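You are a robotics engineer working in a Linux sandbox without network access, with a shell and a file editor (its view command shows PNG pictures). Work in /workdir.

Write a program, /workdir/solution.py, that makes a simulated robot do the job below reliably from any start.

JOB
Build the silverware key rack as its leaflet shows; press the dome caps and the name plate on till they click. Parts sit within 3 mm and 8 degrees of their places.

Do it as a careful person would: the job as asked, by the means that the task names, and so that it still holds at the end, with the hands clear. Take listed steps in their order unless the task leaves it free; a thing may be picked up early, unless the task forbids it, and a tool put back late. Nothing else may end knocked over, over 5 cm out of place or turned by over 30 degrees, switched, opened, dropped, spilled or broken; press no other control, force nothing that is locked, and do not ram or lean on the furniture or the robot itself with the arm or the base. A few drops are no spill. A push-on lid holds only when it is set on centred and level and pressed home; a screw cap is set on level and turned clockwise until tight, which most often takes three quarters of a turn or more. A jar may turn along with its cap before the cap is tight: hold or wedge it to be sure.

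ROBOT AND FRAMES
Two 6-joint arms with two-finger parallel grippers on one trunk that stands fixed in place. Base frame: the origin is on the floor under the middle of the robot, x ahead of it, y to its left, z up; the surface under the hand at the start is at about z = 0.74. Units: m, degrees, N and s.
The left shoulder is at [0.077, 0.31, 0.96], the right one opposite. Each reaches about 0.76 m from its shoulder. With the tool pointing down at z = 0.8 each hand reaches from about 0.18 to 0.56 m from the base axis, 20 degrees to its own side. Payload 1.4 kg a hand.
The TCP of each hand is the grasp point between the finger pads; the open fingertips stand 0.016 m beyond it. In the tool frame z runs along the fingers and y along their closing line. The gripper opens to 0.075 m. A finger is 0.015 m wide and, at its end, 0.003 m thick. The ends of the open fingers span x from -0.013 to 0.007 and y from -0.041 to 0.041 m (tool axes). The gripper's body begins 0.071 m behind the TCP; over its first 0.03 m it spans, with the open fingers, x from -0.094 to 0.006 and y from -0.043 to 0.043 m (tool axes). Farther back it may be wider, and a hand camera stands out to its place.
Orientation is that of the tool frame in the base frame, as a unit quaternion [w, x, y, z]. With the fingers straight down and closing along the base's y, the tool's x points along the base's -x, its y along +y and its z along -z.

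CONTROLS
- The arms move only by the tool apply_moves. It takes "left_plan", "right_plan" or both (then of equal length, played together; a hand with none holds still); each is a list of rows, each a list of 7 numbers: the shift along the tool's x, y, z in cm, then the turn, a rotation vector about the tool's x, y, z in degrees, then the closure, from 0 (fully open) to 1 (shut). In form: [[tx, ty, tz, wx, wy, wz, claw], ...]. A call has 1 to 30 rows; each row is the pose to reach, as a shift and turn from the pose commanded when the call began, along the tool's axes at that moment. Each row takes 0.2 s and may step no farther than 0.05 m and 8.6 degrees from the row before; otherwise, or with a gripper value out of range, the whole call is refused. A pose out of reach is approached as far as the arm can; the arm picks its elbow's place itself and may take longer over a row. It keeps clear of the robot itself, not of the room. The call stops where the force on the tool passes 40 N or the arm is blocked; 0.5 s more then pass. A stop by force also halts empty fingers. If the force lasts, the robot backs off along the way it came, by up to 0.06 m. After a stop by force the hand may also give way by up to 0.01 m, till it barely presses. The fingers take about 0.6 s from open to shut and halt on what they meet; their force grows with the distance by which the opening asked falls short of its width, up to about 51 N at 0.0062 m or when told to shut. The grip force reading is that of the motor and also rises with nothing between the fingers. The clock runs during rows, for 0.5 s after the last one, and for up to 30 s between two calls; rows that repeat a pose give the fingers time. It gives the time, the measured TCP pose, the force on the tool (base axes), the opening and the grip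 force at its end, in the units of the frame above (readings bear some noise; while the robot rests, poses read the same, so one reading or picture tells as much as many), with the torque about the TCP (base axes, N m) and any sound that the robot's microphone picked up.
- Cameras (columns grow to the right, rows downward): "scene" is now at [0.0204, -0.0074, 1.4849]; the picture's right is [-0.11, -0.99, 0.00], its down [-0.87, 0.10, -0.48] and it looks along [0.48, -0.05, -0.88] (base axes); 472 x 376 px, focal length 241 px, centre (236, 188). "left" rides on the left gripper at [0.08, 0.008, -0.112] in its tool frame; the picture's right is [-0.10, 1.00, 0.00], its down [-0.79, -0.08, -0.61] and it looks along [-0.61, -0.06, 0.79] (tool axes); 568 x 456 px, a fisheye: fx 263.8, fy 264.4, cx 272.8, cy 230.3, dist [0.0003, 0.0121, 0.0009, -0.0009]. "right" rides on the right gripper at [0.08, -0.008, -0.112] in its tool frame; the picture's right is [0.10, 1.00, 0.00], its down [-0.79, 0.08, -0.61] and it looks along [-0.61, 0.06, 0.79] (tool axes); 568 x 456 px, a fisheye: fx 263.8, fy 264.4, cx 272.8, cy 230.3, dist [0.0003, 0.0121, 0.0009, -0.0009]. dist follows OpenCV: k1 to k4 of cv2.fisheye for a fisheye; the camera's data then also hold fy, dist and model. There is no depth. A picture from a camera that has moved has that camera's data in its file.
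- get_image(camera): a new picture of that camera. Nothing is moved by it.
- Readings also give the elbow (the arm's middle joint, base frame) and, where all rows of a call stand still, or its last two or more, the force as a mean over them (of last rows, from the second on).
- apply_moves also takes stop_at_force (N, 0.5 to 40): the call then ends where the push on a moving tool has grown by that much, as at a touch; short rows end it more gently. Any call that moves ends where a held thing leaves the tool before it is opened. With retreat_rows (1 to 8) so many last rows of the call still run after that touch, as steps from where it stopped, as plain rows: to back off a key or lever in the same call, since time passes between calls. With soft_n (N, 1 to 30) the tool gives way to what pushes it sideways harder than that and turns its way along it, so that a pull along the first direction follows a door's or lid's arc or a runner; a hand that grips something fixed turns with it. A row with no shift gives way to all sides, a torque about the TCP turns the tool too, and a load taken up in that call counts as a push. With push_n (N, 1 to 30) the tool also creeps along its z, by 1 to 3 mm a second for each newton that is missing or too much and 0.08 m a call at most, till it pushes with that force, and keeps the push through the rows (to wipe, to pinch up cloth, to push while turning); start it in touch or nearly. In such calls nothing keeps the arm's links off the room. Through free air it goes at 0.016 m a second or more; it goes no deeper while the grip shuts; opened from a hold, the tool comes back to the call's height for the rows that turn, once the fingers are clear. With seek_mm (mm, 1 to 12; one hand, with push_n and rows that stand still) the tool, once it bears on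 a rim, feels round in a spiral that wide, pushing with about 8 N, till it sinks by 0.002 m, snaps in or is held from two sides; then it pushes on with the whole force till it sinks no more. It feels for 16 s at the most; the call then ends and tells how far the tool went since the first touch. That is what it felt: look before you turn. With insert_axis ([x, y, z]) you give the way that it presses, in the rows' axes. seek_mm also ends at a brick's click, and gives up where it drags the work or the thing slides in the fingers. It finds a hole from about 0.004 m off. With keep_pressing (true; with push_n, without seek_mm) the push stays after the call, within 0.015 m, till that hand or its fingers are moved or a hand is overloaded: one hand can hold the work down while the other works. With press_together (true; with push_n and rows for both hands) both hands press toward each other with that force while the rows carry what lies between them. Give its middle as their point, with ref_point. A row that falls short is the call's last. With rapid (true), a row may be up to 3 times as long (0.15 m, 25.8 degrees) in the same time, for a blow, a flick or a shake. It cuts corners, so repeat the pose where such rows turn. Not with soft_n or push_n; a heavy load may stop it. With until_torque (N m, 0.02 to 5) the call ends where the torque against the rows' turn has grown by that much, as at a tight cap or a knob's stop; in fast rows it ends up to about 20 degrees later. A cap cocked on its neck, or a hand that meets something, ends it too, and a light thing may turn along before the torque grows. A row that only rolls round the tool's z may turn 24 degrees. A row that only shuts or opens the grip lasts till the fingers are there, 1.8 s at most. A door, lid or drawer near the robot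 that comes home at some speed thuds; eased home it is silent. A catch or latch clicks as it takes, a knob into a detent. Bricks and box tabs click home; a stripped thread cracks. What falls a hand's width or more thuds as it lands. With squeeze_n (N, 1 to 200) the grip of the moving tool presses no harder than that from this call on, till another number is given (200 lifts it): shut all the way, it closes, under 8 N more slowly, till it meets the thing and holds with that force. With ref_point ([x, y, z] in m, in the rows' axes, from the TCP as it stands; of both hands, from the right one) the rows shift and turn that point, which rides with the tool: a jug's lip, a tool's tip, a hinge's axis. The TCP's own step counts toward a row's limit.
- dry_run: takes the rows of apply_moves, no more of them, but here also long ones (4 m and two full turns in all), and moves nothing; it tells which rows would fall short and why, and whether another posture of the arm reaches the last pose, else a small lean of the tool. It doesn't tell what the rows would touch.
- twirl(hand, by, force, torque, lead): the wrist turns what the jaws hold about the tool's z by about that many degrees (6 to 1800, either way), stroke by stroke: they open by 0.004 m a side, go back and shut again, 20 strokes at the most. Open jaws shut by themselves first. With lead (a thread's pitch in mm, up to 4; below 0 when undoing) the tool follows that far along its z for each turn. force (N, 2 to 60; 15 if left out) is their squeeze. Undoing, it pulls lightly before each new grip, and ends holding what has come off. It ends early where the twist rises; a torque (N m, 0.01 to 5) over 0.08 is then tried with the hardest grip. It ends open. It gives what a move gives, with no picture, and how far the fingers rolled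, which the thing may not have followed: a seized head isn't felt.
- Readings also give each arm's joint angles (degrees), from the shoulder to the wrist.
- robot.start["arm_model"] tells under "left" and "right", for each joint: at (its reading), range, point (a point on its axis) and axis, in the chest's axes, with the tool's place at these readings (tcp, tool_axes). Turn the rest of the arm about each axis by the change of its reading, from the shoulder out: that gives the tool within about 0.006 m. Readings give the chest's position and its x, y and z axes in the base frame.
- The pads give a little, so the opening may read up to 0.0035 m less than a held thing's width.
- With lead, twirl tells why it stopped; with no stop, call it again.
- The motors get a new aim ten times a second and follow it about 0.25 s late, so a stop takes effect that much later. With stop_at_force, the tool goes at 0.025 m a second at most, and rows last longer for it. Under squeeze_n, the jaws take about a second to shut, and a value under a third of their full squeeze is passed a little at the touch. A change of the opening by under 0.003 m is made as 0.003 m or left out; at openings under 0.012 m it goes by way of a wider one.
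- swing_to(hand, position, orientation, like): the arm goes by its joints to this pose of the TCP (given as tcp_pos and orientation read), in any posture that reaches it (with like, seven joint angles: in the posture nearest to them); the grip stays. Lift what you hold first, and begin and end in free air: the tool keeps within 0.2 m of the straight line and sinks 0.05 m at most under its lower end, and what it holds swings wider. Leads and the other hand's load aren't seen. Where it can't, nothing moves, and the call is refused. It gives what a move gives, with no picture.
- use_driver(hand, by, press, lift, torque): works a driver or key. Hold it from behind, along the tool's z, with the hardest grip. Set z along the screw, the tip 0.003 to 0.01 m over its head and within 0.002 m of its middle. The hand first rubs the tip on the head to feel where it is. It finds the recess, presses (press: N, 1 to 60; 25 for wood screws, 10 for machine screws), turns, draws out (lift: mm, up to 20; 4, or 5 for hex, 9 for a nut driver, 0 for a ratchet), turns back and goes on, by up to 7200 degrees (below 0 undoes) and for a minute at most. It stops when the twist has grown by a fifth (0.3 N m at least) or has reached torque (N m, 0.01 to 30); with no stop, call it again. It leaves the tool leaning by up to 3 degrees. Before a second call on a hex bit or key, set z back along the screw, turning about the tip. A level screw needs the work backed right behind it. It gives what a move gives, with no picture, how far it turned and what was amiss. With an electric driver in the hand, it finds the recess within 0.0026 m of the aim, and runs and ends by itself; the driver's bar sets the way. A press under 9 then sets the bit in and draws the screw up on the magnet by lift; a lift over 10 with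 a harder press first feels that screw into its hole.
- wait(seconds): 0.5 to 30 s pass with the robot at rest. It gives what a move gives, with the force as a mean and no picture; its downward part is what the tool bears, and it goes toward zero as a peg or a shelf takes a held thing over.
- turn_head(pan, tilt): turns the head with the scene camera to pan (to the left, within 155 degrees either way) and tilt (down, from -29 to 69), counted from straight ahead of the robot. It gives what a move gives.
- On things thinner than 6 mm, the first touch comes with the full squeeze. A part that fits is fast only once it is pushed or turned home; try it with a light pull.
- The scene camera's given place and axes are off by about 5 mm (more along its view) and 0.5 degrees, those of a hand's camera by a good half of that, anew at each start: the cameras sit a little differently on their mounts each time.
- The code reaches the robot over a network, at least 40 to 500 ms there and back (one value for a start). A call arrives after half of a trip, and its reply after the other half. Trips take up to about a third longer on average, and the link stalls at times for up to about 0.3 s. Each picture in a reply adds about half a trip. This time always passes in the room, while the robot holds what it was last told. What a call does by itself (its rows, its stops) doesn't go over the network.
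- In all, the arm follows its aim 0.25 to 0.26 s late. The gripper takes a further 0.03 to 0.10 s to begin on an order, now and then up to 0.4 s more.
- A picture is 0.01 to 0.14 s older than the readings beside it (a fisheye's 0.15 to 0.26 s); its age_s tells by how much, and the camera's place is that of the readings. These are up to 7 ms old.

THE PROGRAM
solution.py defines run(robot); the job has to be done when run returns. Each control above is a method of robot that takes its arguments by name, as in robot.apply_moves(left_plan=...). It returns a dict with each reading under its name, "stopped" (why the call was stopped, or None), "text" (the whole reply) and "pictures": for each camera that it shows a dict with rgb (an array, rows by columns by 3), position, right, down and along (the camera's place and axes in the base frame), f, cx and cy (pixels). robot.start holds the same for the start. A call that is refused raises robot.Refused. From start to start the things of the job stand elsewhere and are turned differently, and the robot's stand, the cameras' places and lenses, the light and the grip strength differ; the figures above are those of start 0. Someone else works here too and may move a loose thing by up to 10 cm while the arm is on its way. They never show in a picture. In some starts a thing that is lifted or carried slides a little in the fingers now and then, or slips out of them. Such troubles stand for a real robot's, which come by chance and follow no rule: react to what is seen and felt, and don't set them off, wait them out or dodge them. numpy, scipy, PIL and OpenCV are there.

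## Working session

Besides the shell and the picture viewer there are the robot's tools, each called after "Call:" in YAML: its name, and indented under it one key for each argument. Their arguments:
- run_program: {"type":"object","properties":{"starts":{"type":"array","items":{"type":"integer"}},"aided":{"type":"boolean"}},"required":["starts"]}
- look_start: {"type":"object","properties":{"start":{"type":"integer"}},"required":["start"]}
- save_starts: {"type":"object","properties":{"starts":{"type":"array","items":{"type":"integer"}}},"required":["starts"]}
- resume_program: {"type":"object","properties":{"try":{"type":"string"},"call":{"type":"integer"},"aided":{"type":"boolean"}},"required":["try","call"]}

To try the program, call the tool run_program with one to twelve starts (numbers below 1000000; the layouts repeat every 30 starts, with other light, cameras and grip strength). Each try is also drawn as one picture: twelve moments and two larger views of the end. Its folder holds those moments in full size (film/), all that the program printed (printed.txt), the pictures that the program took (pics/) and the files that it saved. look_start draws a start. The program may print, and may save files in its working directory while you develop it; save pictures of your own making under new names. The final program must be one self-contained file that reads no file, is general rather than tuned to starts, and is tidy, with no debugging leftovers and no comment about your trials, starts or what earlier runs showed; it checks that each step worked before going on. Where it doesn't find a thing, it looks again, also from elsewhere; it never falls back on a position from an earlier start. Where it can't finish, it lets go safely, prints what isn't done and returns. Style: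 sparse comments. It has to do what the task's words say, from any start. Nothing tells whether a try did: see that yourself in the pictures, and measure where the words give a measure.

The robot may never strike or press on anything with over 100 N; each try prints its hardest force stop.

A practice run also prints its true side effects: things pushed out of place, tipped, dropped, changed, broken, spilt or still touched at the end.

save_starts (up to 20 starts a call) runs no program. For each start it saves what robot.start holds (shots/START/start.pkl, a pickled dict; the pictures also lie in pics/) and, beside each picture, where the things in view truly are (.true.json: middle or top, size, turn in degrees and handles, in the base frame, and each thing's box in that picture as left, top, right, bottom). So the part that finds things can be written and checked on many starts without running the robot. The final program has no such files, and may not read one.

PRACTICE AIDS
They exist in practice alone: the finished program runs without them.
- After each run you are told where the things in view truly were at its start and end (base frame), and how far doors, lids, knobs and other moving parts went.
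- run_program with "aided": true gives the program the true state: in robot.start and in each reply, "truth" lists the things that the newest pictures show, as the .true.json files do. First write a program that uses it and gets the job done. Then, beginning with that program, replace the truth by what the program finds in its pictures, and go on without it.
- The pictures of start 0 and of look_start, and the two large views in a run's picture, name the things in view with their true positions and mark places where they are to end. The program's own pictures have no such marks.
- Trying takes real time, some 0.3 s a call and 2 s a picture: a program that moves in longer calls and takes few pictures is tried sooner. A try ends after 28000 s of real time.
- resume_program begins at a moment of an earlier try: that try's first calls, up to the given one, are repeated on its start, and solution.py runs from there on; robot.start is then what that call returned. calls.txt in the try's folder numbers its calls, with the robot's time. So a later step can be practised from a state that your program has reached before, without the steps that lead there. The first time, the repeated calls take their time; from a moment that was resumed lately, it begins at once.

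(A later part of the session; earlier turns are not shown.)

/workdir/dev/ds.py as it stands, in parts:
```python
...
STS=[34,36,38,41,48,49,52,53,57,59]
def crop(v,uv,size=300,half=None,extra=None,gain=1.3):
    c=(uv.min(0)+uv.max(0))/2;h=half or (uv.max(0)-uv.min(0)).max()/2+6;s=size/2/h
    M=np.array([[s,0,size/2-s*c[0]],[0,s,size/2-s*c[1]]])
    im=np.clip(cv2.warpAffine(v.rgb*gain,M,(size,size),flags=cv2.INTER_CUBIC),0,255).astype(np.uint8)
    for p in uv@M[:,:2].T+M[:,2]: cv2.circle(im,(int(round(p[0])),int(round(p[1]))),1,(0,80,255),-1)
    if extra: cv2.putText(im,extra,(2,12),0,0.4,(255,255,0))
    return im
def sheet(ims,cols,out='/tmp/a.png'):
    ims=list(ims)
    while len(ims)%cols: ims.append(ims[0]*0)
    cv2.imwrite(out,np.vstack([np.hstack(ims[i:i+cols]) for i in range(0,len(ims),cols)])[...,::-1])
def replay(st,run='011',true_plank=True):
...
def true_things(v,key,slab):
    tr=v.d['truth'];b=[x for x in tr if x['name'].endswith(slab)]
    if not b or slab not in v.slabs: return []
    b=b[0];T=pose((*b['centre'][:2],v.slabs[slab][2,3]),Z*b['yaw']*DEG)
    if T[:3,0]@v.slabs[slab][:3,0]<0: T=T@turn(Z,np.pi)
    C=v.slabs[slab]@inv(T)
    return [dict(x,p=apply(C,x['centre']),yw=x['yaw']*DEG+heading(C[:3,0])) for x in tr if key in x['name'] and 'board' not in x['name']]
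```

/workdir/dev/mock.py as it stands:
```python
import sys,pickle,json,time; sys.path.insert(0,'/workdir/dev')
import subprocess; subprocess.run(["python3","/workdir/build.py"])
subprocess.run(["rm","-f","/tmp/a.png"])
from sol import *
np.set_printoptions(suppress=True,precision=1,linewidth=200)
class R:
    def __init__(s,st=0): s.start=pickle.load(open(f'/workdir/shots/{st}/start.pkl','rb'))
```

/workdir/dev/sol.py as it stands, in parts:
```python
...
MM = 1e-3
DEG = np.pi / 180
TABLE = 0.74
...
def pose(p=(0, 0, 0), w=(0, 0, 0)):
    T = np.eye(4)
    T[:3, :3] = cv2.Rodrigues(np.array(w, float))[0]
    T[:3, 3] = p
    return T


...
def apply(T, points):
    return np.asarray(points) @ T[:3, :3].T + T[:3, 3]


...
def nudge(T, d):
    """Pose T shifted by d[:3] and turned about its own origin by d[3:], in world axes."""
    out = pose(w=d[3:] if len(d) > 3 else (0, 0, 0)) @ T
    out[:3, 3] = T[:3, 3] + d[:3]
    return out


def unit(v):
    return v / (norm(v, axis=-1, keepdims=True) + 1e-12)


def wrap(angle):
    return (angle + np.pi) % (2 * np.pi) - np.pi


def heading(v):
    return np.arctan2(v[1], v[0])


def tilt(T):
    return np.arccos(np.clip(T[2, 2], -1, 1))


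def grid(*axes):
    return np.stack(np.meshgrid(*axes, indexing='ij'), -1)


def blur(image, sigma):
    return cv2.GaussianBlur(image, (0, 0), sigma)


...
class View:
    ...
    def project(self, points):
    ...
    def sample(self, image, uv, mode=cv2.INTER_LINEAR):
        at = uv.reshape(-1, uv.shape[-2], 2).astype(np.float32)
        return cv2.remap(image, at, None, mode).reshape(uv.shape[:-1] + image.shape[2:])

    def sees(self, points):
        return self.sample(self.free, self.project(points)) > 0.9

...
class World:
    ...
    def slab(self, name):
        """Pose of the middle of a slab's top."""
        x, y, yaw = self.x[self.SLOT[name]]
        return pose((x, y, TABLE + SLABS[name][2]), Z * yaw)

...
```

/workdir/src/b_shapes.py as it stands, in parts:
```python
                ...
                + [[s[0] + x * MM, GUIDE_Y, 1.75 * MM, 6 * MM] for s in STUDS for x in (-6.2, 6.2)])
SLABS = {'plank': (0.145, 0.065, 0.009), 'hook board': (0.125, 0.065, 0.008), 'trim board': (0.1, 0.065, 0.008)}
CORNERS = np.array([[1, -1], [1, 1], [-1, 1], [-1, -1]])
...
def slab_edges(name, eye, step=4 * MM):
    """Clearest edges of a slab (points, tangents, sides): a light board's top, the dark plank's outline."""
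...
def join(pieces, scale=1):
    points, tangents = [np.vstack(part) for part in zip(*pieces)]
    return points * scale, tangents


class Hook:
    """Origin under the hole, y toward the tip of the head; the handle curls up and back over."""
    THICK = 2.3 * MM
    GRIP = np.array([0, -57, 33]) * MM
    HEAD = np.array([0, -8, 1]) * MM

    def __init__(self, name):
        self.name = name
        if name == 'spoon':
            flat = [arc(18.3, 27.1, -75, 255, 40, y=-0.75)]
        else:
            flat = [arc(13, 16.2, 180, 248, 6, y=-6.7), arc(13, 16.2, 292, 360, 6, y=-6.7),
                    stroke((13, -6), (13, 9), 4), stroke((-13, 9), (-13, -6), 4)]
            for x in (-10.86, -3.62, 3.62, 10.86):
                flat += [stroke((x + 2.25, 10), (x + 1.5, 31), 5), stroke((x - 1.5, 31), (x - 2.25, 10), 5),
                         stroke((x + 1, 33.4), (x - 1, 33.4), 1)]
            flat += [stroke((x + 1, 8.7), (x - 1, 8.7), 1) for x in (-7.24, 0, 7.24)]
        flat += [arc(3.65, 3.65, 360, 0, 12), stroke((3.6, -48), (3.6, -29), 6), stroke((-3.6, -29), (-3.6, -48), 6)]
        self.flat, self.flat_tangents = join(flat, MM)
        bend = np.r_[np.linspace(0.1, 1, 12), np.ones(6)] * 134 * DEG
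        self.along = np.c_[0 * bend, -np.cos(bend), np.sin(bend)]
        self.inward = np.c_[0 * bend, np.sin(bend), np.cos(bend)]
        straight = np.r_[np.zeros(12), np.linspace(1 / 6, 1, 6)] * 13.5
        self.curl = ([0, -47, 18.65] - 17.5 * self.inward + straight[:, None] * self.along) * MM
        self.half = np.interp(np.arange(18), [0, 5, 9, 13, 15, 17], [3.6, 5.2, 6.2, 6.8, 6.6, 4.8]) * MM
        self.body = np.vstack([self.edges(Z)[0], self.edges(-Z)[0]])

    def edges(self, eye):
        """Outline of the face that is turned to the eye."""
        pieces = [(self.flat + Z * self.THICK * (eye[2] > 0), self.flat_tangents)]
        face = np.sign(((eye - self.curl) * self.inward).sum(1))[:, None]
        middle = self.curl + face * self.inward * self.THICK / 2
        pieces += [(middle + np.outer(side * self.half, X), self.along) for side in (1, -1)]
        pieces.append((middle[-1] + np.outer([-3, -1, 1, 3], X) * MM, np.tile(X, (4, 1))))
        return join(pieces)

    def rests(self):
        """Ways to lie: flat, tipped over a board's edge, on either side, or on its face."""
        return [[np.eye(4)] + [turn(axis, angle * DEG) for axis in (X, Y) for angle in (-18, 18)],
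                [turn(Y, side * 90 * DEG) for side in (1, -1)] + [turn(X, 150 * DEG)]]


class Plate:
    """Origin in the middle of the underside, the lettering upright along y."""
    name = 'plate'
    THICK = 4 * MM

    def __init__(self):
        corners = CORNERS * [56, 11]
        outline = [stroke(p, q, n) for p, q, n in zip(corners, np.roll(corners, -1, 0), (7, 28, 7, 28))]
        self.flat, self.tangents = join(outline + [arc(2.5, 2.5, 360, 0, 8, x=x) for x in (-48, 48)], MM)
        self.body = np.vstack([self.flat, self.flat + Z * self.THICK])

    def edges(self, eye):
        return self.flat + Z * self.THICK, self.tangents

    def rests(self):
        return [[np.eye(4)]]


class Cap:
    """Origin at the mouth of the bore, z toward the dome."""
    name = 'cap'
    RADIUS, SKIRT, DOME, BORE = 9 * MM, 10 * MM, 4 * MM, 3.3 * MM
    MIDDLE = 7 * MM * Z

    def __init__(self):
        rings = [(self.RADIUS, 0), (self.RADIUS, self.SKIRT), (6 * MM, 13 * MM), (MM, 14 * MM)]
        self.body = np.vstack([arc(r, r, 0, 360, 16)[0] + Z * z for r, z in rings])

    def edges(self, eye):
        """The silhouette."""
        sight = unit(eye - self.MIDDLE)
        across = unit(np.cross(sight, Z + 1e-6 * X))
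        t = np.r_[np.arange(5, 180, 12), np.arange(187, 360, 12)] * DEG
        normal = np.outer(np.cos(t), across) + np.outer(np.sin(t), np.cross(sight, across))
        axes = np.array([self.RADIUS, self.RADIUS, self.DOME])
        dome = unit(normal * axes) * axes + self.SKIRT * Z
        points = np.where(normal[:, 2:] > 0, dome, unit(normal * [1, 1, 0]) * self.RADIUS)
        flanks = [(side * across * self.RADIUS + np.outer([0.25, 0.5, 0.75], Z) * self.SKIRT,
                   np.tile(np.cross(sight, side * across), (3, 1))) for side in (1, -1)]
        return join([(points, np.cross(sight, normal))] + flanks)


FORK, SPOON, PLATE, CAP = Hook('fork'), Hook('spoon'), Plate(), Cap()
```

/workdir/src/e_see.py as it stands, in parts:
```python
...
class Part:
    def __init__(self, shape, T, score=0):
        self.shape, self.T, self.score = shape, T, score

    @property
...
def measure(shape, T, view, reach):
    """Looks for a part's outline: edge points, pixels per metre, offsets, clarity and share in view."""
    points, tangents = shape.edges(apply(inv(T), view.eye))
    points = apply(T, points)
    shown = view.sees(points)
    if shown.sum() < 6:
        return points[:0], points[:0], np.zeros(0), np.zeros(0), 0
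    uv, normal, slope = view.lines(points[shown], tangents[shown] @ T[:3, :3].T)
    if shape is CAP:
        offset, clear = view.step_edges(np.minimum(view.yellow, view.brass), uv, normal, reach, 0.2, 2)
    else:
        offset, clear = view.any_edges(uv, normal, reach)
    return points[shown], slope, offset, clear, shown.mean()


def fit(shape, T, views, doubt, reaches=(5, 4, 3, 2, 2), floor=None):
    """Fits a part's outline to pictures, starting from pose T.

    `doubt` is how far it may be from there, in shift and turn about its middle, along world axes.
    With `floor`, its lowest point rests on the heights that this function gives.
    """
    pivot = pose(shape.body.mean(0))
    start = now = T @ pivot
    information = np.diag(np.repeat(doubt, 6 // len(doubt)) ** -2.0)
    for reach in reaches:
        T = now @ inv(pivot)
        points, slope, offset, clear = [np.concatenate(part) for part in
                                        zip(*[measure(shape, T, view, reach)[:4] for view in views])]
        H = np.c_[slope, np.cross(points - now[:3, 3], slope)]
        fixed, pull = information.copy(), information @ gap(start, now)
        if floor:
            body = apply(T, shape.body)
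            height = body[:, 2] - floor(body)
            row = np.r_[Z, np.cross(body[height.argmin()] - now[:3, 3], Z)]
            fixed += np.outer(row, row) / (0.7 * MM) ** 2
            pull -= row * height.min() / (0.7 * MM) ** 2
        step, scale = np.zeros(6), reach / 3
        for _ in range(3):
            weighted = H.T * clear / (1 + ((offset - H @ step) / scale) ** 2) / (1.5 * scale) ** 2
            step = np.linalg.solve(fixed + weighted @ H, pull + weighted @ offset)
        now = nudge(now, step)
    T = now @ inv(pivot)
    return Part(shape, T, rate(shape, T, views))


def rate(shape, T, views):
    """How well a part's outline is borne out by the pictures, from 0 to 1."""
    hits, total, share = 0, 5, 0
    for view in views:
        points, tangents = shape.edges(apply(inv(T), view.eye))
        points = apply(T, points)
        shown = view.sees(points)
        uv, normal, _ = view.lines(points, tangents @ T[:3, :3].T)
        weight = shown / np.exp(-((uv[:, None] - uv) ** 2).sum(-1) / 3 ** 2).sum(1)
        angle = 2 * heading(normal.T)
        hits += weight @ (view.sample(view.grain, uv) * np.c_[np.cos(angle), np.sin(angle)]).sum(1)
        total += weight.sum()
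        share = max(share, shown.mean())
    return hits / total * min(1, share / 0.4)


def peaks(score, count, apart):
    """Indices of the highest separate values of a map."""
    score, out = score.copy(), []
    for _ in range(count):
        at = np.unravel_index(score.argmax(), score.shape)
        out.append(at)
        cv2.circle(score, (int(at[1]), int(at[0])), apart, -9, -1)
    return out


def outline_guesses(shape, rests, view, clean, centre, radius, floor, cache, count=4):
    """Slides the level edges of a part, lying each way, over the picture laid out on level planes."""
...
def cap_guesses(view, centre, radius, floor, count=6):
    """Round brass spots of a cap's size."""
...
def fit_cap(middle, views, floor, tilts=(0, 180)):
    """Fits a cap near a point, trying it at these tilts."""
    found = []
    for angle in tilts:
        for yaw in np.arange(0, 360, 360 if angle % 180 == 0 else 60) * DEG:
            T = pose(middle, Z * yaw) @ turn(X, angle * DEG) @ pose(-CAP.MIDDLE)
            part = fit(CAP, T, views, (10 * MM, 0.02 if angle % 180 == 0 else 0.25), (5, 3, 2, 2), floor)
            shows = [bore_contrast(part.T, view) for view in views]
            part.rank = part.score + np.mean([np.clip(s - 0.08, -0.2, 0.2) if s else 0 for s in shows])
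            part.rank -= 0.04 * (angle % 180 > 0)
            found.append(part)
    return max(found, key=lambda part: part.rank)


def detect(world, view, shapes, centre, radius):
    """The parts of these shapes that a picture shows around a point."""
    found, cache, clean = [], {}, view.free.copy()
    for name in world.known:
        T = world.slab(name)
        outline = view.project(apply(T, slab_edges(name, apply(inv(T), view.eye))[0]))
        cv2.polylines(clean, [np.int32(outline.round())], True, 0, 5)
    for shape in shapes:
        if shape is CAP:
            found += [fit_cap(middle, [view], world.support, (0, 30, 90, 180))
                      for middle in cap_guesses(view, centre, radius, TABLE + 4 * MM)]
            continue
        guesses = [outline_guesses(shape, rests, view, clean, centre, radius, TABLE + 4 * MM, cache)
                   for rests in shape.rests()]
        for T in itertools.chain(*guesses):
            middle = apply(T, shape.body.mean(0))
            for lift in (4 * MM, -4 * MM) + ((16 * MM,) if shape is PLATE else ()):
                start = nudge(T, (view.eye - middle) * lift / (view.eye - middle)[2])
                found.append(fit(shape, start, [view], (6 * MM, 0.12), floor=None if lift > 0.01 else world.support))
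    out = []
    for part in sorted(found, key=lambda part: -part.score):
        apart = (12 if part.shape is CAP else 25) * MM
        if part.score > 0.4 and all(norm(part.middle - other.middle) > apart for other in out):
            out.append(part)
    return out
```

View /tmp/a.png

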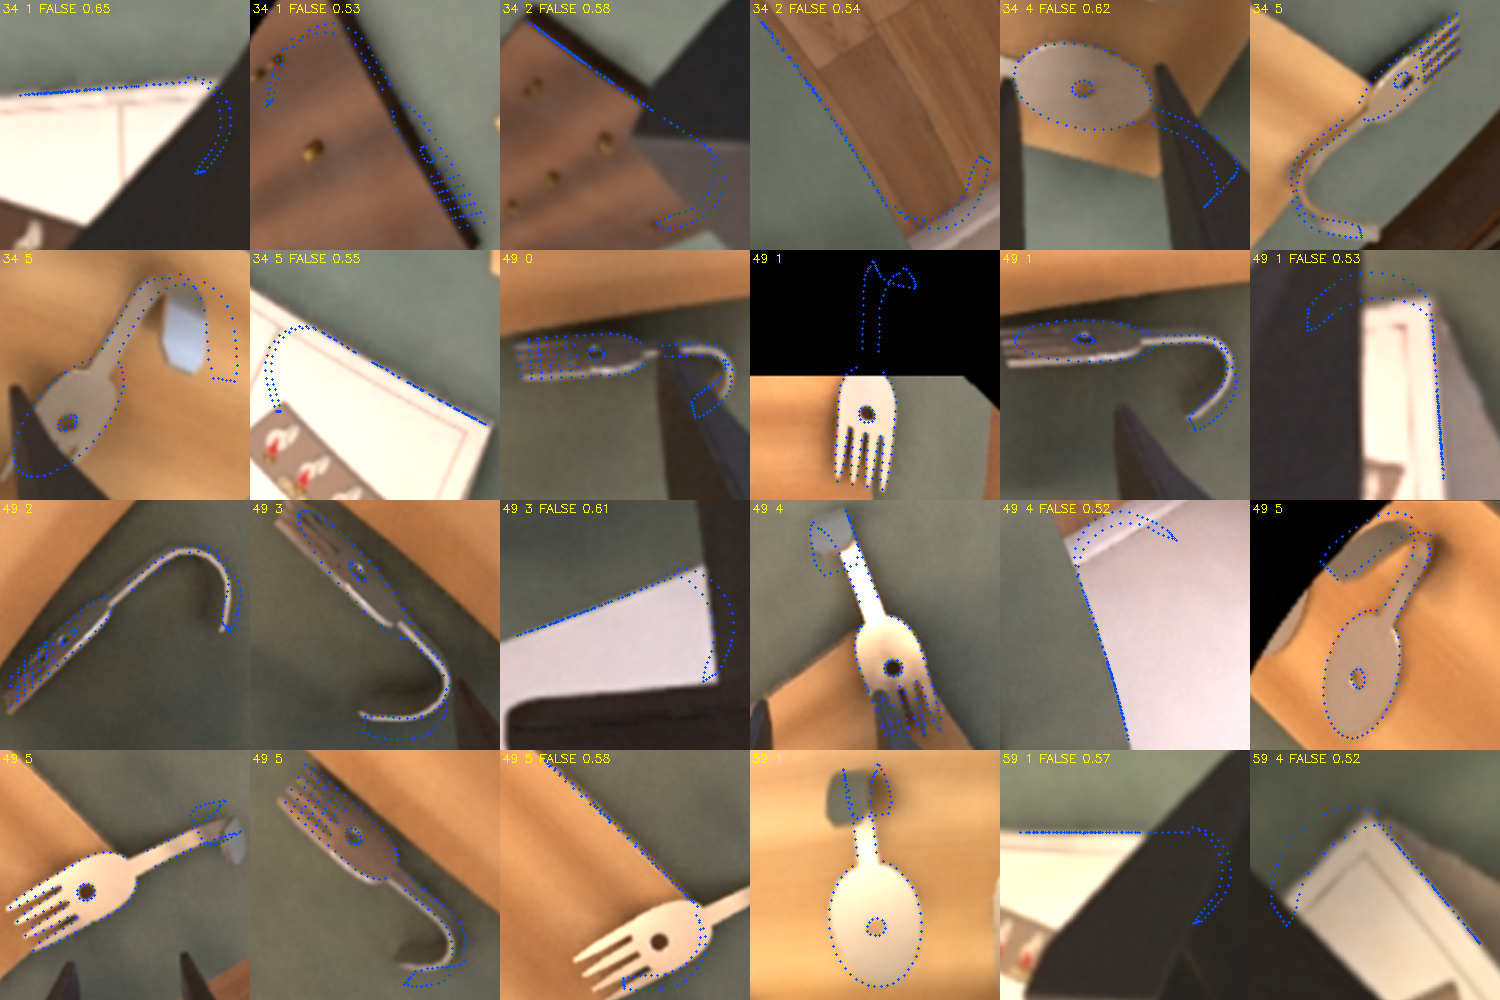

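```bash
cd /workdir; python3 - <<'E'
s=open('src/b_shapes.py').read()
a=s.index("    def edges(self, eye):\n        \"\"\"Outline of the face");b=s.index("    def rests(self):\n        \"\"\"Ways")
s=s[:a]+'''    def edges(self, eye):
        """Outline of the face that is turned to the eye, and of walls that are turned to it."""
        sight = unit(eye - self.rim)
        half = np.sign((sight * self.faces).sum(1))[:, None] * self.faces * self.THICK / 2
        wall = (sight * self.walls).sum(1) > 0.75
        return np.vstack([self.rim + half, (self.rim - half)[wall]]), np.vstack([self.tangents, self.tangents[wall]])

    def halves(self, points):
        return (points[:, 1] < -26 * MM) | (points[:, 2] > 5 * MM)

'''+s[b:]
a=s.index("        self.flat, self.flat_tangents = join(flat, MM)");b=s.index("    def edges(self, eye):\n        \"\"\"Outline of the face")
s=s[:a]+'''        flat, tangents = join(flat)
        bend = np.r_[np.linspace(0.1, 1, 12), np.ones(6)] * 134 * DEG
        along = np.c_[0 * bend, -np.cos(bend), np.sin(bend)]
        inward = np.c_[0 * bend, np.sin(bend), np.cos(bend)]
        straight = np.r_[np.zeros(12), np.linspace(1 / 6, 1, 6)] * 13.5
        curl = [0, -47, 18.65] - 17.5 * inward + straight[:, None] * along
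        half = np.outer(np.interp(np.arange(18), [0, 5, 9, 13, 15, 17], [3.6, 5.2, 6.2, 6.8, 6.6, 4.8]), X)
        end = curl[-1] + np.outer([-3, -1, 1, 3], X)
        self.rim = np.vstack([flat + [0, 0, 1.15], curl + half, curl - half, end]) * MM
        self.tangents = np.vstack([tangents, -along, along, [X] * 4])
        self.faces = np.vstack([[Z] * len(flat), inward, inward, [inward[-1]] * 4])
        self.walls = np.cross(self.tangents, self.faces)
        self.body = np.vstack([self.rim + side * self.faces * self.THICK / 2 for side in (1, -1)])

'''+s[b:]
s=s.replace("HEAD = np.array([0, -8, 1]) * MM","PIVOT = np.array([0, -5, 1]) * MM")
s=s.replace("""    THICK = 4 * MM

""","""    THICK = 4 * MM
    PIVOT = THICK * Z

""")
s=s.replace("""        return self.flat + Z * self.THICK, self.tangents

""","""        return self.flat + Z * self.THICK, self.tangents

    def halves(self, points):
        return np.abs(points[:, 0]) > 44 * MM

""")
s=s.replace("    MIDDLE = 7 * MM * Z\n","    PIVOT = 7 * MM * Z\n").replace("self.MIDDLE","self.PIVOT")
s=s.replace("""        return join([(points, np.cross(sight, normal))] + flanks)
""","""        return join([(points, np.cross(sight, normal))] + flanks)

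    def halves(self, points):
        return points[:, 0] > 0
""")
open('src/b_shapes.py','w').write(s)

s=open('src/e_see.py').read().replace('CAP.MIDDLE','CAP.PIVOT')
a=s.index('def rate(');b=s.index('def peaks(')
s=s[:a]+'''def agreement(shape, T, view, field, poses):
    """How well each outline point of a part near T lies on an edge, for several poses; also its weight."""
    points, tangents = shape.edges(apply(inv(T), view.eye))
    uv, ahead = [view.project(p @ poses[:, :3, :3].transpose(0, 2, 1) + poses[:, None, :3, 3])
                 for p in (points, points + 1e-4 * tangents)]
    angle = 2 * np.arctan2(*(ahead - uv).transpose(2, 0, 1)[::-1])
    on_edge = -(view.sample(field, uv) * np.dstack([np.cos(angle), np.sin(angle)])).sum(-1)
    uv0 = view.project(apply(T, points))
    crowd = np.exp(-((uv0[:, None] - uv0) ** 2).sum(-1) / 2.5 ** 2).sum(1)
    return on_edge, (view.sample(view.free, uv) > 0.9) / crowd, shape.halves(points)


def rate(shape, T, views):
    """How well both halves of a part's outline are borne out by the pictures, from 0 to 1."""
    hits, total = np.zeros(2), np.full(2, 4.0)
    for view in views:
        on_edge, weight, half = agreement(shape, T, view, view.grain, T[None])
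        hits += np.bincount(half, (on_edge * weight)[0], 2)
        total += np.bincount(half, weight[0], 2)
    return min(hits.sum() / (total.sum() - 4), 1.4 * (hits / total).min())


def refine(part, views, floor):
    """Fits a flat part again from the tilts that suit the pictures best, and from lying level."""
    shape, pivot = part.shape, pose(part.shape.PIVOT)
    at = part.T @ pivot
    angles = np.arange(-27, 28, 3) * DEG
    poses = np.array([at @ pose(w=w) @ inv(pivot) for w in grid(angles, angles, [0]).reshape(-1, 3)])
    score = 0
    for view in views:
        on_edge, weight, _ = agreement(shape, part.T, view, blur(view.grain, 1.5), poses)
        score += (on_edge * weight).sum(1).reshape(len(angles), -1)
    starts = [poses[i * len(angles) + j] for i, j in peaks(score, 3, 2)]
    found = [part] + [fit(shape, T, views, (5 * MM, 0.08), floor=floor) for T in starts]
    best = max(found, key=lambda part: part.score)
    if tilt(best.T) < 30 * DEG:
        T = pose(apply(best.T, shape.PIVOT), Z * heading(best.T[:3, 0])) @ inv(pivot)
        level = fit(shape, T, views, [5 * MM] * 3 + [1e-3, 1e-3, 0.1], floor=floor)
        if level.score > best.score - 0.04:
            return level
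    return best


'''+s[b:]
s=s.replace("""        return points[:0], points[:0], np.zeros(0), np.zeros(0), 0
""","""        return points[:0], points[:0], np.zeros(0), np.zeros(0)
""").replace("    return points[shown], slope, offset, clear, shown.mean()","    return points[shown], slope, offset, clear").replace("measure(shape, T, view, reach)[:4] for","measure(shape, T, view, reach) for")
s=s.replace("edge points, pixels per metre, offsets, clarity and share in view","edge points, pixels per metre, offsets and clarity")
a=s.index('def detect(')
s=s[:a]+'''def distinct(parts, least):
    """The best of each group of overlapping finds."""
    out = []
    for part in sorted(parts, key=lambda part: -part.score):
        apart = (12 if part.shape is CAP else 20) * MM
        if part.score > least and all(norm(part.middle - other.middle) > apart for other in out):
            out.append(part)
    return out


def detect(world, views, shapes, centre, radius):
    """The parts of these shapes that the pictures show around a point."""
    low, floor = TABLE + 4 * MM, world.support
    if shapes == [CAP]:
        spots = [Part(CAP, pose(p - CAP.PIVOT), 1) for view in views for p in cap_guesses(view, centre, radius, low)]
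        return distinct([fit_cap(spot.middle, views, floor, (0, 30, 90, 180)) for spot in distinct(spots, 0)], 0.45)
    rough = []
    for view in views:
        cache, clean = {}, view.free.copy()
        for name in world.known:
            T = world.slab(name)
            outline = view.project(apply(T, slab_edges(name, apply(inv(T), view.eye))[0]))
            cv2.polylines(clean, [np.int32(outline.round())], True, 0, 5)
        for shape in shapes:
            for rests in shape.rests():
                for T in outline_guesses(shape, rests, view, clean, centre, radius, low, cache):
                    ray = view.eye - apply(T, shape.PIVOT)
                    for lift in (4 * MM, -4 * MM) + (16 * MM,) * (shape is PLATE):
                        start = nudge(T, ray * lift / ray[2])
                        rough.append(fit(shape, start, [view], (6 * MM, 0.12), floor=None if lift > 0.01 else floor))
    found = []
    for shape in shapes:
        rests = None if shape is PLATE else floor
        for part in distinct([part for part in rough if part.shape is shape], 0.25)[:8]:
            found.append(refine(fit(shape, part.T, views, (5 * MM, 0.1), floor=rests), views, rests))
    return distinct(found, 0.45)
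'''
open('src/e_see.py','w').write(s)
E
cd dev; cat > u7.py <<'E'
from ds import *
ims=[]
def err(p,t):
    if p.shape is CAP: return np.r_[(apply(p.T,CAP.PIVOT)-t['p'])*1e3,tilt(p.T)/DEG-t.get('tilt',0)]
    c={'fork':[0,-.0165,.021],'spoon':[0,-.0195,.021],'plate':[0,0,.002]}[p.shape.name]
    return np.r_[(apply(p.T,c)-t['p'])*1e3,tilt(p.T)/DEG-t.get('tilt',0),wrap(2*(heading(p.T[:3,0])-t['yw']))/2/DEG if t.get('tilt',0)<45 else 0]
kind=sys.argv[1];side='left' if kind=='hook' else 'right'
b='hook board' if side=='left' else 'trim board'
groups=[(0,1),(2,3),(4,5)] if sys.argv[2]=='2' else [(i,) for i in range(6)]
def show(p,v,tag): ims.append(crop(v,v.project(apply(p.T,p.shape.edges(apply(inv(p.T),v.eye))[0])),200,extra=tag))
for st in map(int,sys.argv[3:]) if sys.argv[3:] else STS:
    V=[]
    for w,v in replay(st):
        if v.arm.side!=side or v.d['tag']=='plank' or b not in w.known: continue
        V.append(v);i=len(V)-1
        g=[g for g in groups if g[-1]==i]
        if not g: continue
        vs=[V[k] for k in g[0]]
        t0=time.time();F=detect(w,vs,{'hook':[FORK,SPOON],'cap':[CAP],'plate':[PLATE]}[kind],w.slab(b)[:3,3],.2);dt=time.time()-t0
        T=true_things(v,kind,b);o=[]
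        T+=[t for t in true_things(vs[0],kind,b) if all(norm(t['p']-u['p'])>.01 for u in T)]
        for t in T:
            m=[p for p in F if norm(err(p,t)[:3])<(25 if side=='left' else 10)]
            if not m:
                if any(v.sees(t['p']+np.array([[1,0,0],[-1,0,0],[0,1,0],[0,-1,0]])*(.012 if kind=='cap' else .035)).all() for v in vs): o.append(f"MISS {t['name'][:5]} t{t.get('tilt',0):.0f}")
                continue
            p=m[0];F.remove(p);e=err(p,t);bad=p.shape.name not in t['name'] or norm(e[:3])>4 or abs(e[3:]).max()>(8 if side=='left' else 20)
            o.append(f'{p.score:.2f}'+(f" BAD {p.shape.name} t{t.get('tilt',0):.0f} {e}" if bad else ''))
            if bad: [show(p,v,f'{st} {i}') for v in vs]
        for p in F:
            if T: show(p,v,f'{st} {i} FALSE {p.score:.2f}')
        print(st,i,*o,*[f'FALSE {p.shape.name} {p.score:.2f}' for p in F if T],f'({dt:.1f}s)')
if ims: sheet(ims[:32],8)
E
python3 u7.py hook 2 2>&1 | cut -c1-200
```

```text
34 1 0.69 0.72 0.53 0.72 FALSE fork 0.67 FALSE fork 0.60 FALSE spoon 0.59 FALSE spoon 0.54 (4.2s)
34 3 0.75 0.86 0.73 (4.3s)
34 5 0.69 0.68 0.79 0.77 FALSE fork 0.60 FALSE fork 0.55 FALSE fork 0.54 FALSE fork 0.45 (4.2s)
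36 1 MISS spoon t0 0.63 0.54 0.81 FALSE spoon 0.49 (4.3s)
36 3 0.80 0.68 0.75 0.86 FALSE fork 0.72 FALSE fork 0.68 FALSE fork 0.48 (4.3s)
36 5 0.72 0.77 0.87 FALSE spoon 0.53 (4.3s)
38 1 0.65 0.59 0.65 0.70 FALSE fork 0.62 FALSE spoon 0.47 (3.9s)
38 3 0.78 0.81 0.85 0.68 FALSE fork 0.49 (4.1s)
38 5 0.74 0.53 BAD spoon t0 [ -2.6   8.9  -2.7  88.7 -61.5] 0.79 FALSE fork 0.79 FALSE fork 0.57 FALSE fork 0.52 (4.0s)
41 1 0.72 0.71 MISS fork  t0 0.74 FALSE fork 0.67 FALSE spoon 0.55 (4.1s)
41 3 0.85 0.85 0.81 0.82 FALSE fork 0.82 (3.8s)
41 5 0.73 0.84 0.78 0.78 FALSE fork 0.70 FALSE spoon 0.49 (4.4s)
48 1 0.69 0.89 0.68 0.74 FALSE fork 0.68 FALSE spoon 0.63 FALSE fork 0.57 (4.2s)
48 3 0.59 BAD spoon t0 [-1.   2.6  2.7  7.7 -8.5] 0.83 FALSE fork 0.51 FALSE spoon 0.49 (4.5s)
48 5 0.82 FALSE fork 0.55 FALSE spoon 0.54 FALSE fork 0.53 (3.8s)
49 1 0.71 0.81 0.64 0.77 FALSE fork 0.55 FALSE fork 0.50 (4.1s)
49 3 0.74 0.63 BAD spoon t90 [ 1.1  5.5  3.3 -4.2  0. ] 0.79 FALSE fork 0.52 FALSE fork 0.48 (4.0s)
49 5 0.77 BAD spoon t0 [ 3.7  4.3  4.5  6.2 -2.1] 0.50 BAD fork t16 [ 11.3  -5.9   3.1 -12.    5. ] 0.63 (4.3s)
53 1 0.67 0.75 0.47 0.72 FALSE fork 0.55 FALSE fork 0.54 FALSE fork 0.46 (4.4s)
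53 3 0.76 0.73 (4.3s)
53 5 0.69 MISS fork  t12 0.80 0.76 FALSE spoon 0.45 (4.4s)
57 1 0.62 0.66 0.54 0.71 FALSE fork 0.65 FALSE fork 0.53 FALSE spoon 0.52 FALSE spoon 0.45 FALSE fork 0.45 (5.1s)
57 3 0.69 0.76 0.73 0.76 FALSE fork 0.53 FALSE fork 0.46 (5.7s)
57 5 0.84 0.64 0.70 0.79 (5.3s)
59 1 0.62 0.61 0.49 0.73 FALSE fork 0.63 FALSE spoon 0.48 (4.1s)
59 3 0.79 0.78 0.77 (4.0s)
59 5 0.76 MISS fork  t18 0.74 0.81 FALSE fork 0.65 FALSE spoon 0.50 (4.4s)
```

View /tmp/a.png

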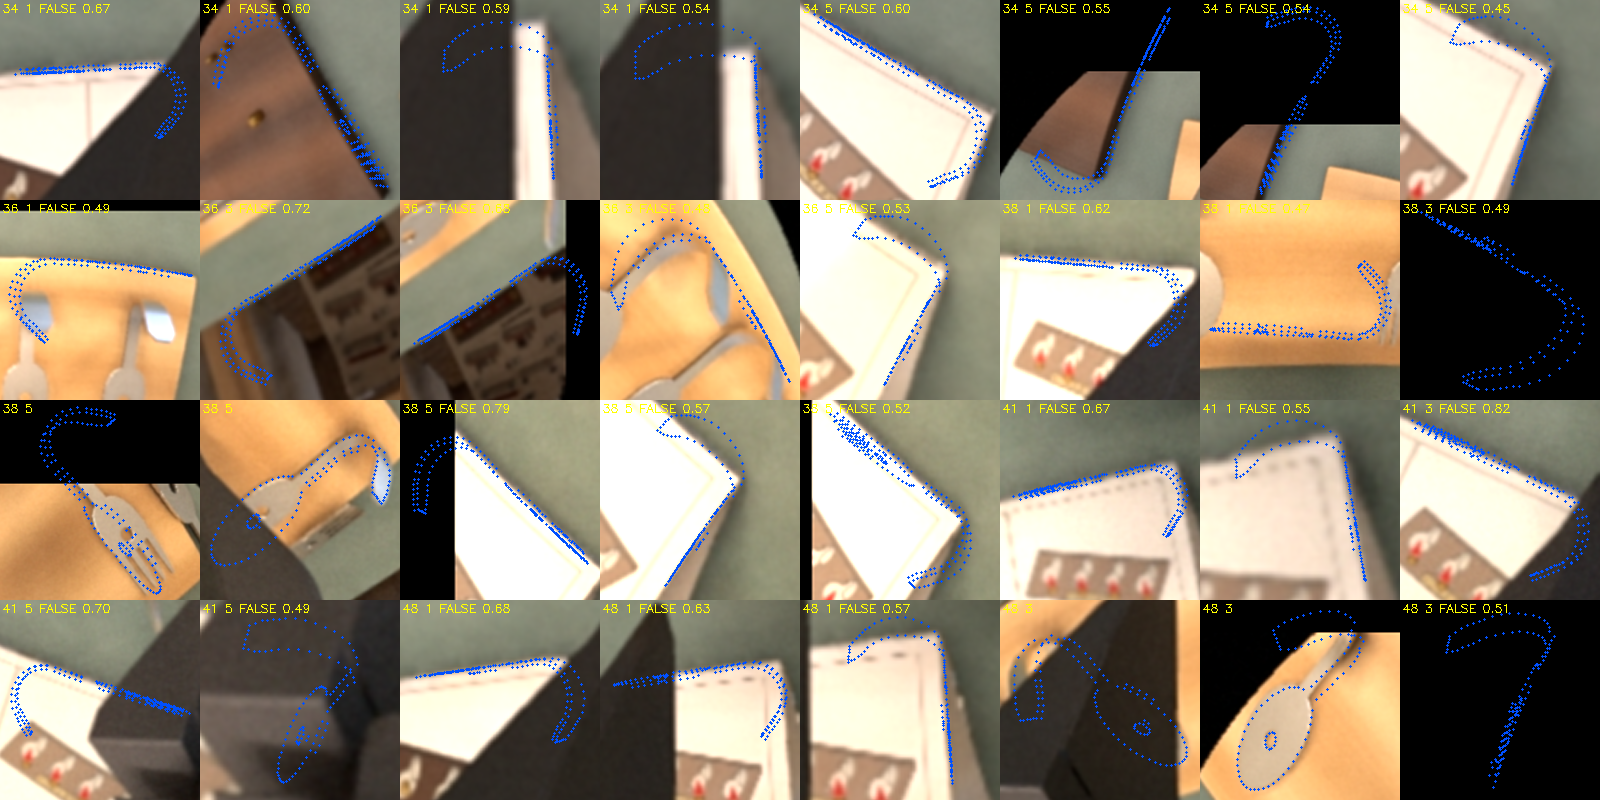

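```bash
cd /workdir; python3 - <<'E'
s=open('src/b_shapes.py').read()
s=s.replace("""    def halves(self, points):
        return (points[:, 1] < -26 * MM) | (points[:, 2] > 5 * MM)""","""    def sections(self, points):
        return np.where(points[:, 2] > 9 * MM, 1 + (points[:, 2] > 27 * MM), 0)""")
s=s.replace("""    def halves(self, points):
        return np.abs(points[:, 0]) > 44 * MM""","""    def sections(self, points):
        return np.where(np.abs(points[:, 0]) > 44 * MM, 0, 1 + (points[:, 1] > 0))""")
s=s.replace("""    def halves(self, points):
        return points[:, 0] > 0""","""    def sections(self, points):
        return np.arange(len(points)) // 5 % 3""")
open('src/b_shapes.py','w').write(s)
s=open('src/e_see.py').read()
s=s.replace("shape.halves(points)","shape.sections(points)")
a=s.index('def rate(');b=s.index('def refine(')
s=s[:a]+'''def rate(shape, T, views):
    """How well the pictures bear out a part's outline, from 0 to 1: in all, and where they do so least."""
    hits, total = np.zeros(3), np.zeros(3)
    for view in views:
        on_edge, weight, section = agreement(shape, T, view, view.grain, T[None])
        hits += np.bincount(section, (on_edge * weight)[0], 3)
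        total += np.bincount(section, weight[0], 3)
    return hits.sum() / (total.sum() + 5), (hits / (total + 3)).min()


'''+s[b:]
s=s.replace("Part(shape, T, rate(shape, T, views))","Part(shape, T, *rate(shape, T, views))")
s=s.replace("""    def __init__(self, shape, T, score=0):
        self.shape, self.T, self.score = shape, T, score
""","""    def __init__(self, shape, T, match=0, weakest=0):
        self.shape, self.T, self.match = shape, T, match
        self.score = (match + weakest) / 2
""")
s=s.replace("pose(p - CAP.PIVOT), 1)","pose(p - CAP.PIVOT), 1, 1)")
s=s.replace("if part.shape is shape], 0.25)","if part.shape is shape], 0.2)").replace("return distinct(found, 0.45)","return distinct(found, 0.4)")
open('src/e_see.py','w').write(s)
E
cd dev; python3 u7.py hook 2 2>&1 | cut -c1-200
```

```text
34 1 0.61 0.48 MISS fork  t0 0.65 (4.5s)
34 3 0.47 0.67 0.64 (4.3s)
34 5 0.48 0.60 0.57 0.61 (4.5s)
36 1 MISS spoon t0 0.48 MISS fork  t0 0.60 (4.5s)
36 3 0.62 MISS fork  t0 0.65 0.71 (4.7s)
36 5 0.51 0.57 0.58 0.72 (4.6s)
38 1 0.41 0.47 0.55 BAD fork t23 [ 1.6 -2.6  3.3  0.6  4.3] 0.53 (4.4s)
38 3 0.65 0.53 0.73 0.59 (4.2s)
38 5 0.49 0.60 0.55 (4.4s)
41 1 0.55 0.48 MISS fork  t0 0.59 (4.1s)
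41 3 0.53 0.69 0.49 0.60 FALSE fork 0.40 (4.3s)
41 5 0.53 0.71 0.60 0.54 (4.3s)
48 1 0.47 0.57 0.59 FALSE fork 0.40 (4.3s)
48 3 0.50 FALSE fork 0.43 (4.0s)
48 5 0.64 FALSE spoon 0.44 (3.7s)
49 1 0.50 0.53 0.45 BAD spoon t90 [-2.9  0.4  5.3 -3.7  0. ] 0.62 FALSE spoon 0.44 FALSE fork 0.40 FALSE spoon 0.40 (4.2s)
49 3 0.57 0.57 BAD spoon t90 [ 1.1  5.5  3.3 -4.2  0. ] 0.62 (4.1s)
49 5 0.56 BAD spoon t0 [ 3.6  4.4  4.7  6.5 -2.3] MISS fork  t16 0.44 (4.3s)
53 1 0.57 0.49 MISS fork  t0 0.62 FALSE spoon 0.42 (4.5s)
53 3 0.55 0.64 (4.3s)
53 5 0.51 MISS fork  t12 0.47 0.61 (4.6s)
57 1 0.52 0.54 MISS fork  t0 0.54 FALSE fork 0.41 (4.5s)
57 3 0.49 0.50 0.62 (4.7s)
57 5 0.71 0.44 0.57 0.66 (4.9s)
59 1 MISS spoon t0 0.48 MISS fork  t0 0.58 FALSE fork 0.44 FALSE spoon 0.44 (4.6s)
59 3 0.66 0.52 0.58 (4.6s)
59 5 0.60 MISS fork  t18 0.66 0.53 (4.5s)
```

View /tmp/a.png

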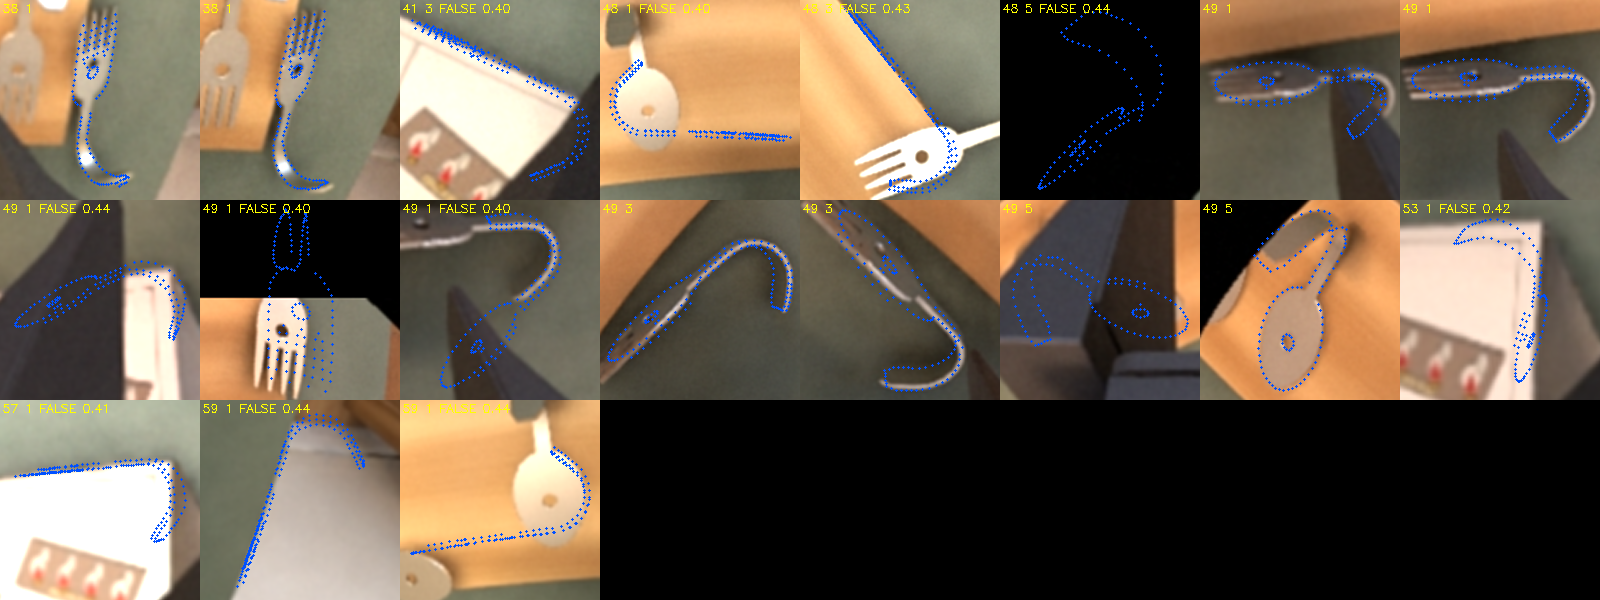

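```bash
cd /workdir; python3 - <<'E'
s=open('src/e_see.py').read()
s=s.replace("        self.score = (match + weakest) / 2\n","        self.score = match + (weakest - match) * (0.3 if shape is CAP or tilt(T) < 45 * DEG else 0.7)\n")
open('src/e_see.py','w').write(s)
E
cd dev; python3 u7.py plate 2 2>&1 | cut -c1-200;  python3 u7.py cap 2 2>&1 | cut -c1-200
```

```text
34 1 0.69 FALSE plate 0.41 (0.6s)
34 3 0.77 FALSE plate 0.67 FALSE plate 0.49 FALSE plate 0.43 FALSE plate 0.43 FALSE plate 0.42 (0.6s)
34 5 0.69 BAD plate t0 [ 4.2  0.4 -8.3 14.5 -2.5] FALSE plate 0.77 FALSE plate 0.72 (0.6s)
36 1 0.71 BAD plate t0 [-2.3  1.8  4.9  8.2 -3.3] FALSE plate 0.49 FALSE plate 0.44 FALSE plate 0.42 (0.6s)
36 3 FALSE plate 0.57 FALSE plate 0.45 FALSE plate 0.44 (0.5s)
36 5 0.75 FALSE plate 0.74 FALSE plate 0.69 FALSE plate 0.57 FALSE plate 0.53 FALSE plate 0.46 (0.6s)
38 1 0.56 FALSE plate 0.57 (0.6s)
38 3 0.47 BAD plate t0 [ 0.  -4.8 -1.  10.7  1.9] FALSE plate 0.69 FALSE plate 0.57 FALSE plate 0.57 FALSE plate 0.51 (0.6s)
38 5 0.76 FALSE plate 0.64 FALSE plate 0.63 FALSE plate 0.57 (0.7s)
41 1 0.71 FALSE plate 0.82 FALSE plate 0.77 FALSE plate 0.41 (0.6s)
41 3 0.69 FALSE plate 0.70 FALSE plate 0.65 FALSE plate 0.64 FALSE plate 0.52 FALSE plate 0.41 (0.6s)
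41 5 0.55 BAD plate t0 [ 1.8 -2.8 -4.8  0.  -0.2] FALSE plate 0.70 FALSE plate 0.69 FALSE plate 0.67 FALSE plate 0.65 FALSE plate 0.52 FALSE plate 0.41 (0.6s)
48 1 0.61 FALSE plate 0.43 FALSE plate 0.42 (0.6s)
48 3 0.77 FALSE plate 0.61 FALSE plate 0.59 FALSE plate 0.52 (0.7s)
48 5 0.69 FALSE plate 0.76 FALSE plate 0.75 FALSE plate 0.61 FALSE plate 0.54 FALSE plate 0.40 (0.6s)
49 1 0.75 FALSE plate 0.79 FALSE plate 0.58 FALSE plate 0.46 (0.7s)
49 3 0.55 BAD plate t0 [-0.8 -5.5  1.6  0.  -0.1] FALSE plate 0.44 (0.7s)
49 5 0.77 FALSE plate 0.63 FALSE plate 0.60 (0.6s)
52 1 0.64 FALSE plate 0.44 FALSE plate 0.43 FALSE plate 0.42 FALSE plate 0.42 (0.6s)
52 3 0.73 FALSE plate 0.65 FALSE plate 0.56 FALSE plate 0.47 (0.6s)
52 5 0.80 FALSE plate 0.55 FALSE plate 0.54 FALSE plate 0.49 FALSE plate 0.42 FALSE plate 0.40 (0.6s)
53 1 0.67 FALSE plate 0.69 (0.6s)
53 3 0.77 FALSE plate 0.73 FALSE plate 0.71 (0.6s)
53 5 0.75 BAD plate t0 [ 2.7 -0.8 -6.8  9.6 -3. ] FALSE plate 0.68 FALSE plate 0.65 FALSE plate 0.44 (0.7s)
57 1 0.74 FALSE plate 0.81 FALSE plate 0.69 (0.6s)
57 3 MISS name  t0 FALSE plate 0.69 FALSE plate 0.67 FALSE plate 0.49 FALSE plate 0.49 (0.6s)
57 5 MISS name  t0 FALSE plate 0.75 FALSE plate 0.70 FALSE plate 0.69 FALSE plate 0.64 FALSE plate 0.59 FALSE plate 0.58 FALSE plate 0.41 (0.6s)
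59 1 0.61 BAD plate t0 [-1.9  1.5  4.2  4.3 -1.3] FALSE plate 0.78 FALSE plate 0.75 FALSE plate 0.75 FALSE plate 0.52 (0.6s)
59 3 0.75 FALSE plate 0.57 FALSE plate 0.56 FALSE plate 0.51 FALSE plate 0.46 FALSE plate 0.41 (0.6s)
59 5 0.76 FALSE plate 0.66 FALSE plate 0.66 FALSE plate 0.66 FALSE plate 0.54 FALSE plate 0.52 FALSE plate 0.52 (0.6s)
34 1 0.62 BAD cap t0 [-2.9  4.5  8.1  0.1] 0.67 BAD cap t0 [-1.7 -1.5  3.  24.3] 0.66 MISS dome  t180 FALSE cap 0.46 (0.7s)
34 3 0.79 (0.5s)
34 5 0.77 0.58 MISS dome  t0 0.69 FALSE cap 0.55 (0.7s)
36 1 0.49 BAD cap t146 [  0.1  -1.5   3.5 -98.7] 0.62 BAD cap t0 [-0.9  3.7  7.9  0.2] 0.68 0.55 (0.7s)
36 3 0.81 BAD cap t146 [   1.4   -2.2    2.1 -120.4] MISS dome  t0 MISS dome  t0 0.70 FALSE cap 0.64 FALSE cap 0.63 (0.5s)
36 5 0.61 BAD cap t146 [   1.    -1.9    3.2 -110.8] 0.72 0.56 0.51 BAD cap t0 [-3.2 -2.2  4.  41.4] (0.7s)
38 1 0.62 0.74 0.60 0.56 (0.7s)
38 3 0.74 0.67 MISS dome  t0 0.78 (0.7s)
38 5 0.64 0.66 MISS dome  t0 0.70 FALSE cap 0.48 (0.6s)
41 1 MISS dome  t180 0.48 BAD cap t28 [ -3.8   0.1   3.7 -27.7] 0.68 0.72 (0.6s)
41 3 0.77 MISS dome  t28 0.76 (0.8s)
41 5 0.63 BAD cap t28 [ -1.9   0.3   2.8 -27.4] 0.63 (0.5s)
48 1 0.69 0.60 0.66 0.51 BAD cap t0 [-3.1  0.1  3.8 34.5] FALSE cap 0.45 (0.9s)
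48 3 0.70 0.69 0.61 BAD cap t0 [-3.4  4.3  3.9 40.5] (0.6s)
48 5 0.82 0.62 0.68 0.65 BAD cap t0 [-1.9 -0.   2.8 28.5] FALSE cap 0.47 (0.7s)
49 1 0.64 BAD cap t0 [-1.7  2.4  2.9 21.1] 0.76 0.77 0.50 BAD cap t0 [-2.   1.3  3.3 29.1] (0.7s)
49 3 0.72 0.59 0.79 0.64 BAD cap t0 [ 0.2 -0.6  2.3 23.1] (0.6s)
49 5 0.45 BAD cap t0 [-1.4  4.5  5.  42.7] 0.82 0.81 0.63 BAD cap t0 [-1.5  1.7  2.8 26. ] (0.6s)
52 1 0.78 0.70 0.68 MISS dome  t180 (0.6s)
52 3 0.69 0.51 0.70 BAD cap t0 [-0.5 -1.4  3.2 22. ] 0.61 BAD cap t180 [   2.3   -2.1    0.  -179.5] (0.7s)
52 5 0.82 0.72 0.71 0.62 (0.7s)
53 1 0.57 0.79 0.72 0.45 BAD cap t32 [ -4.8  -1.8   3.8 -31.7] (0.7s)
53 3 0.59 0.85 0.62 0.63 BAD cap t32 [  0.4   0.4  -2.8 -31.4] (0.7s)
53 5 0.74 0.63 0.76 0.58 (0.8s)
57 1 0.70 MISS dome  t180 0.56 0.67 (0.7s)
57 3 0.79 0.51 0.65 0.75 (0.6s)
57 5 MISS dome  t180 0.59 (0.8s)
59 1 0.68 0.63 0.62 0.62 (0.7s)
59 3 0.82 0.65 0.60 FALSE cap 0.47 (0.7s)
59 5 0.72 0.80 0.72 0.79 (0.7s)
```

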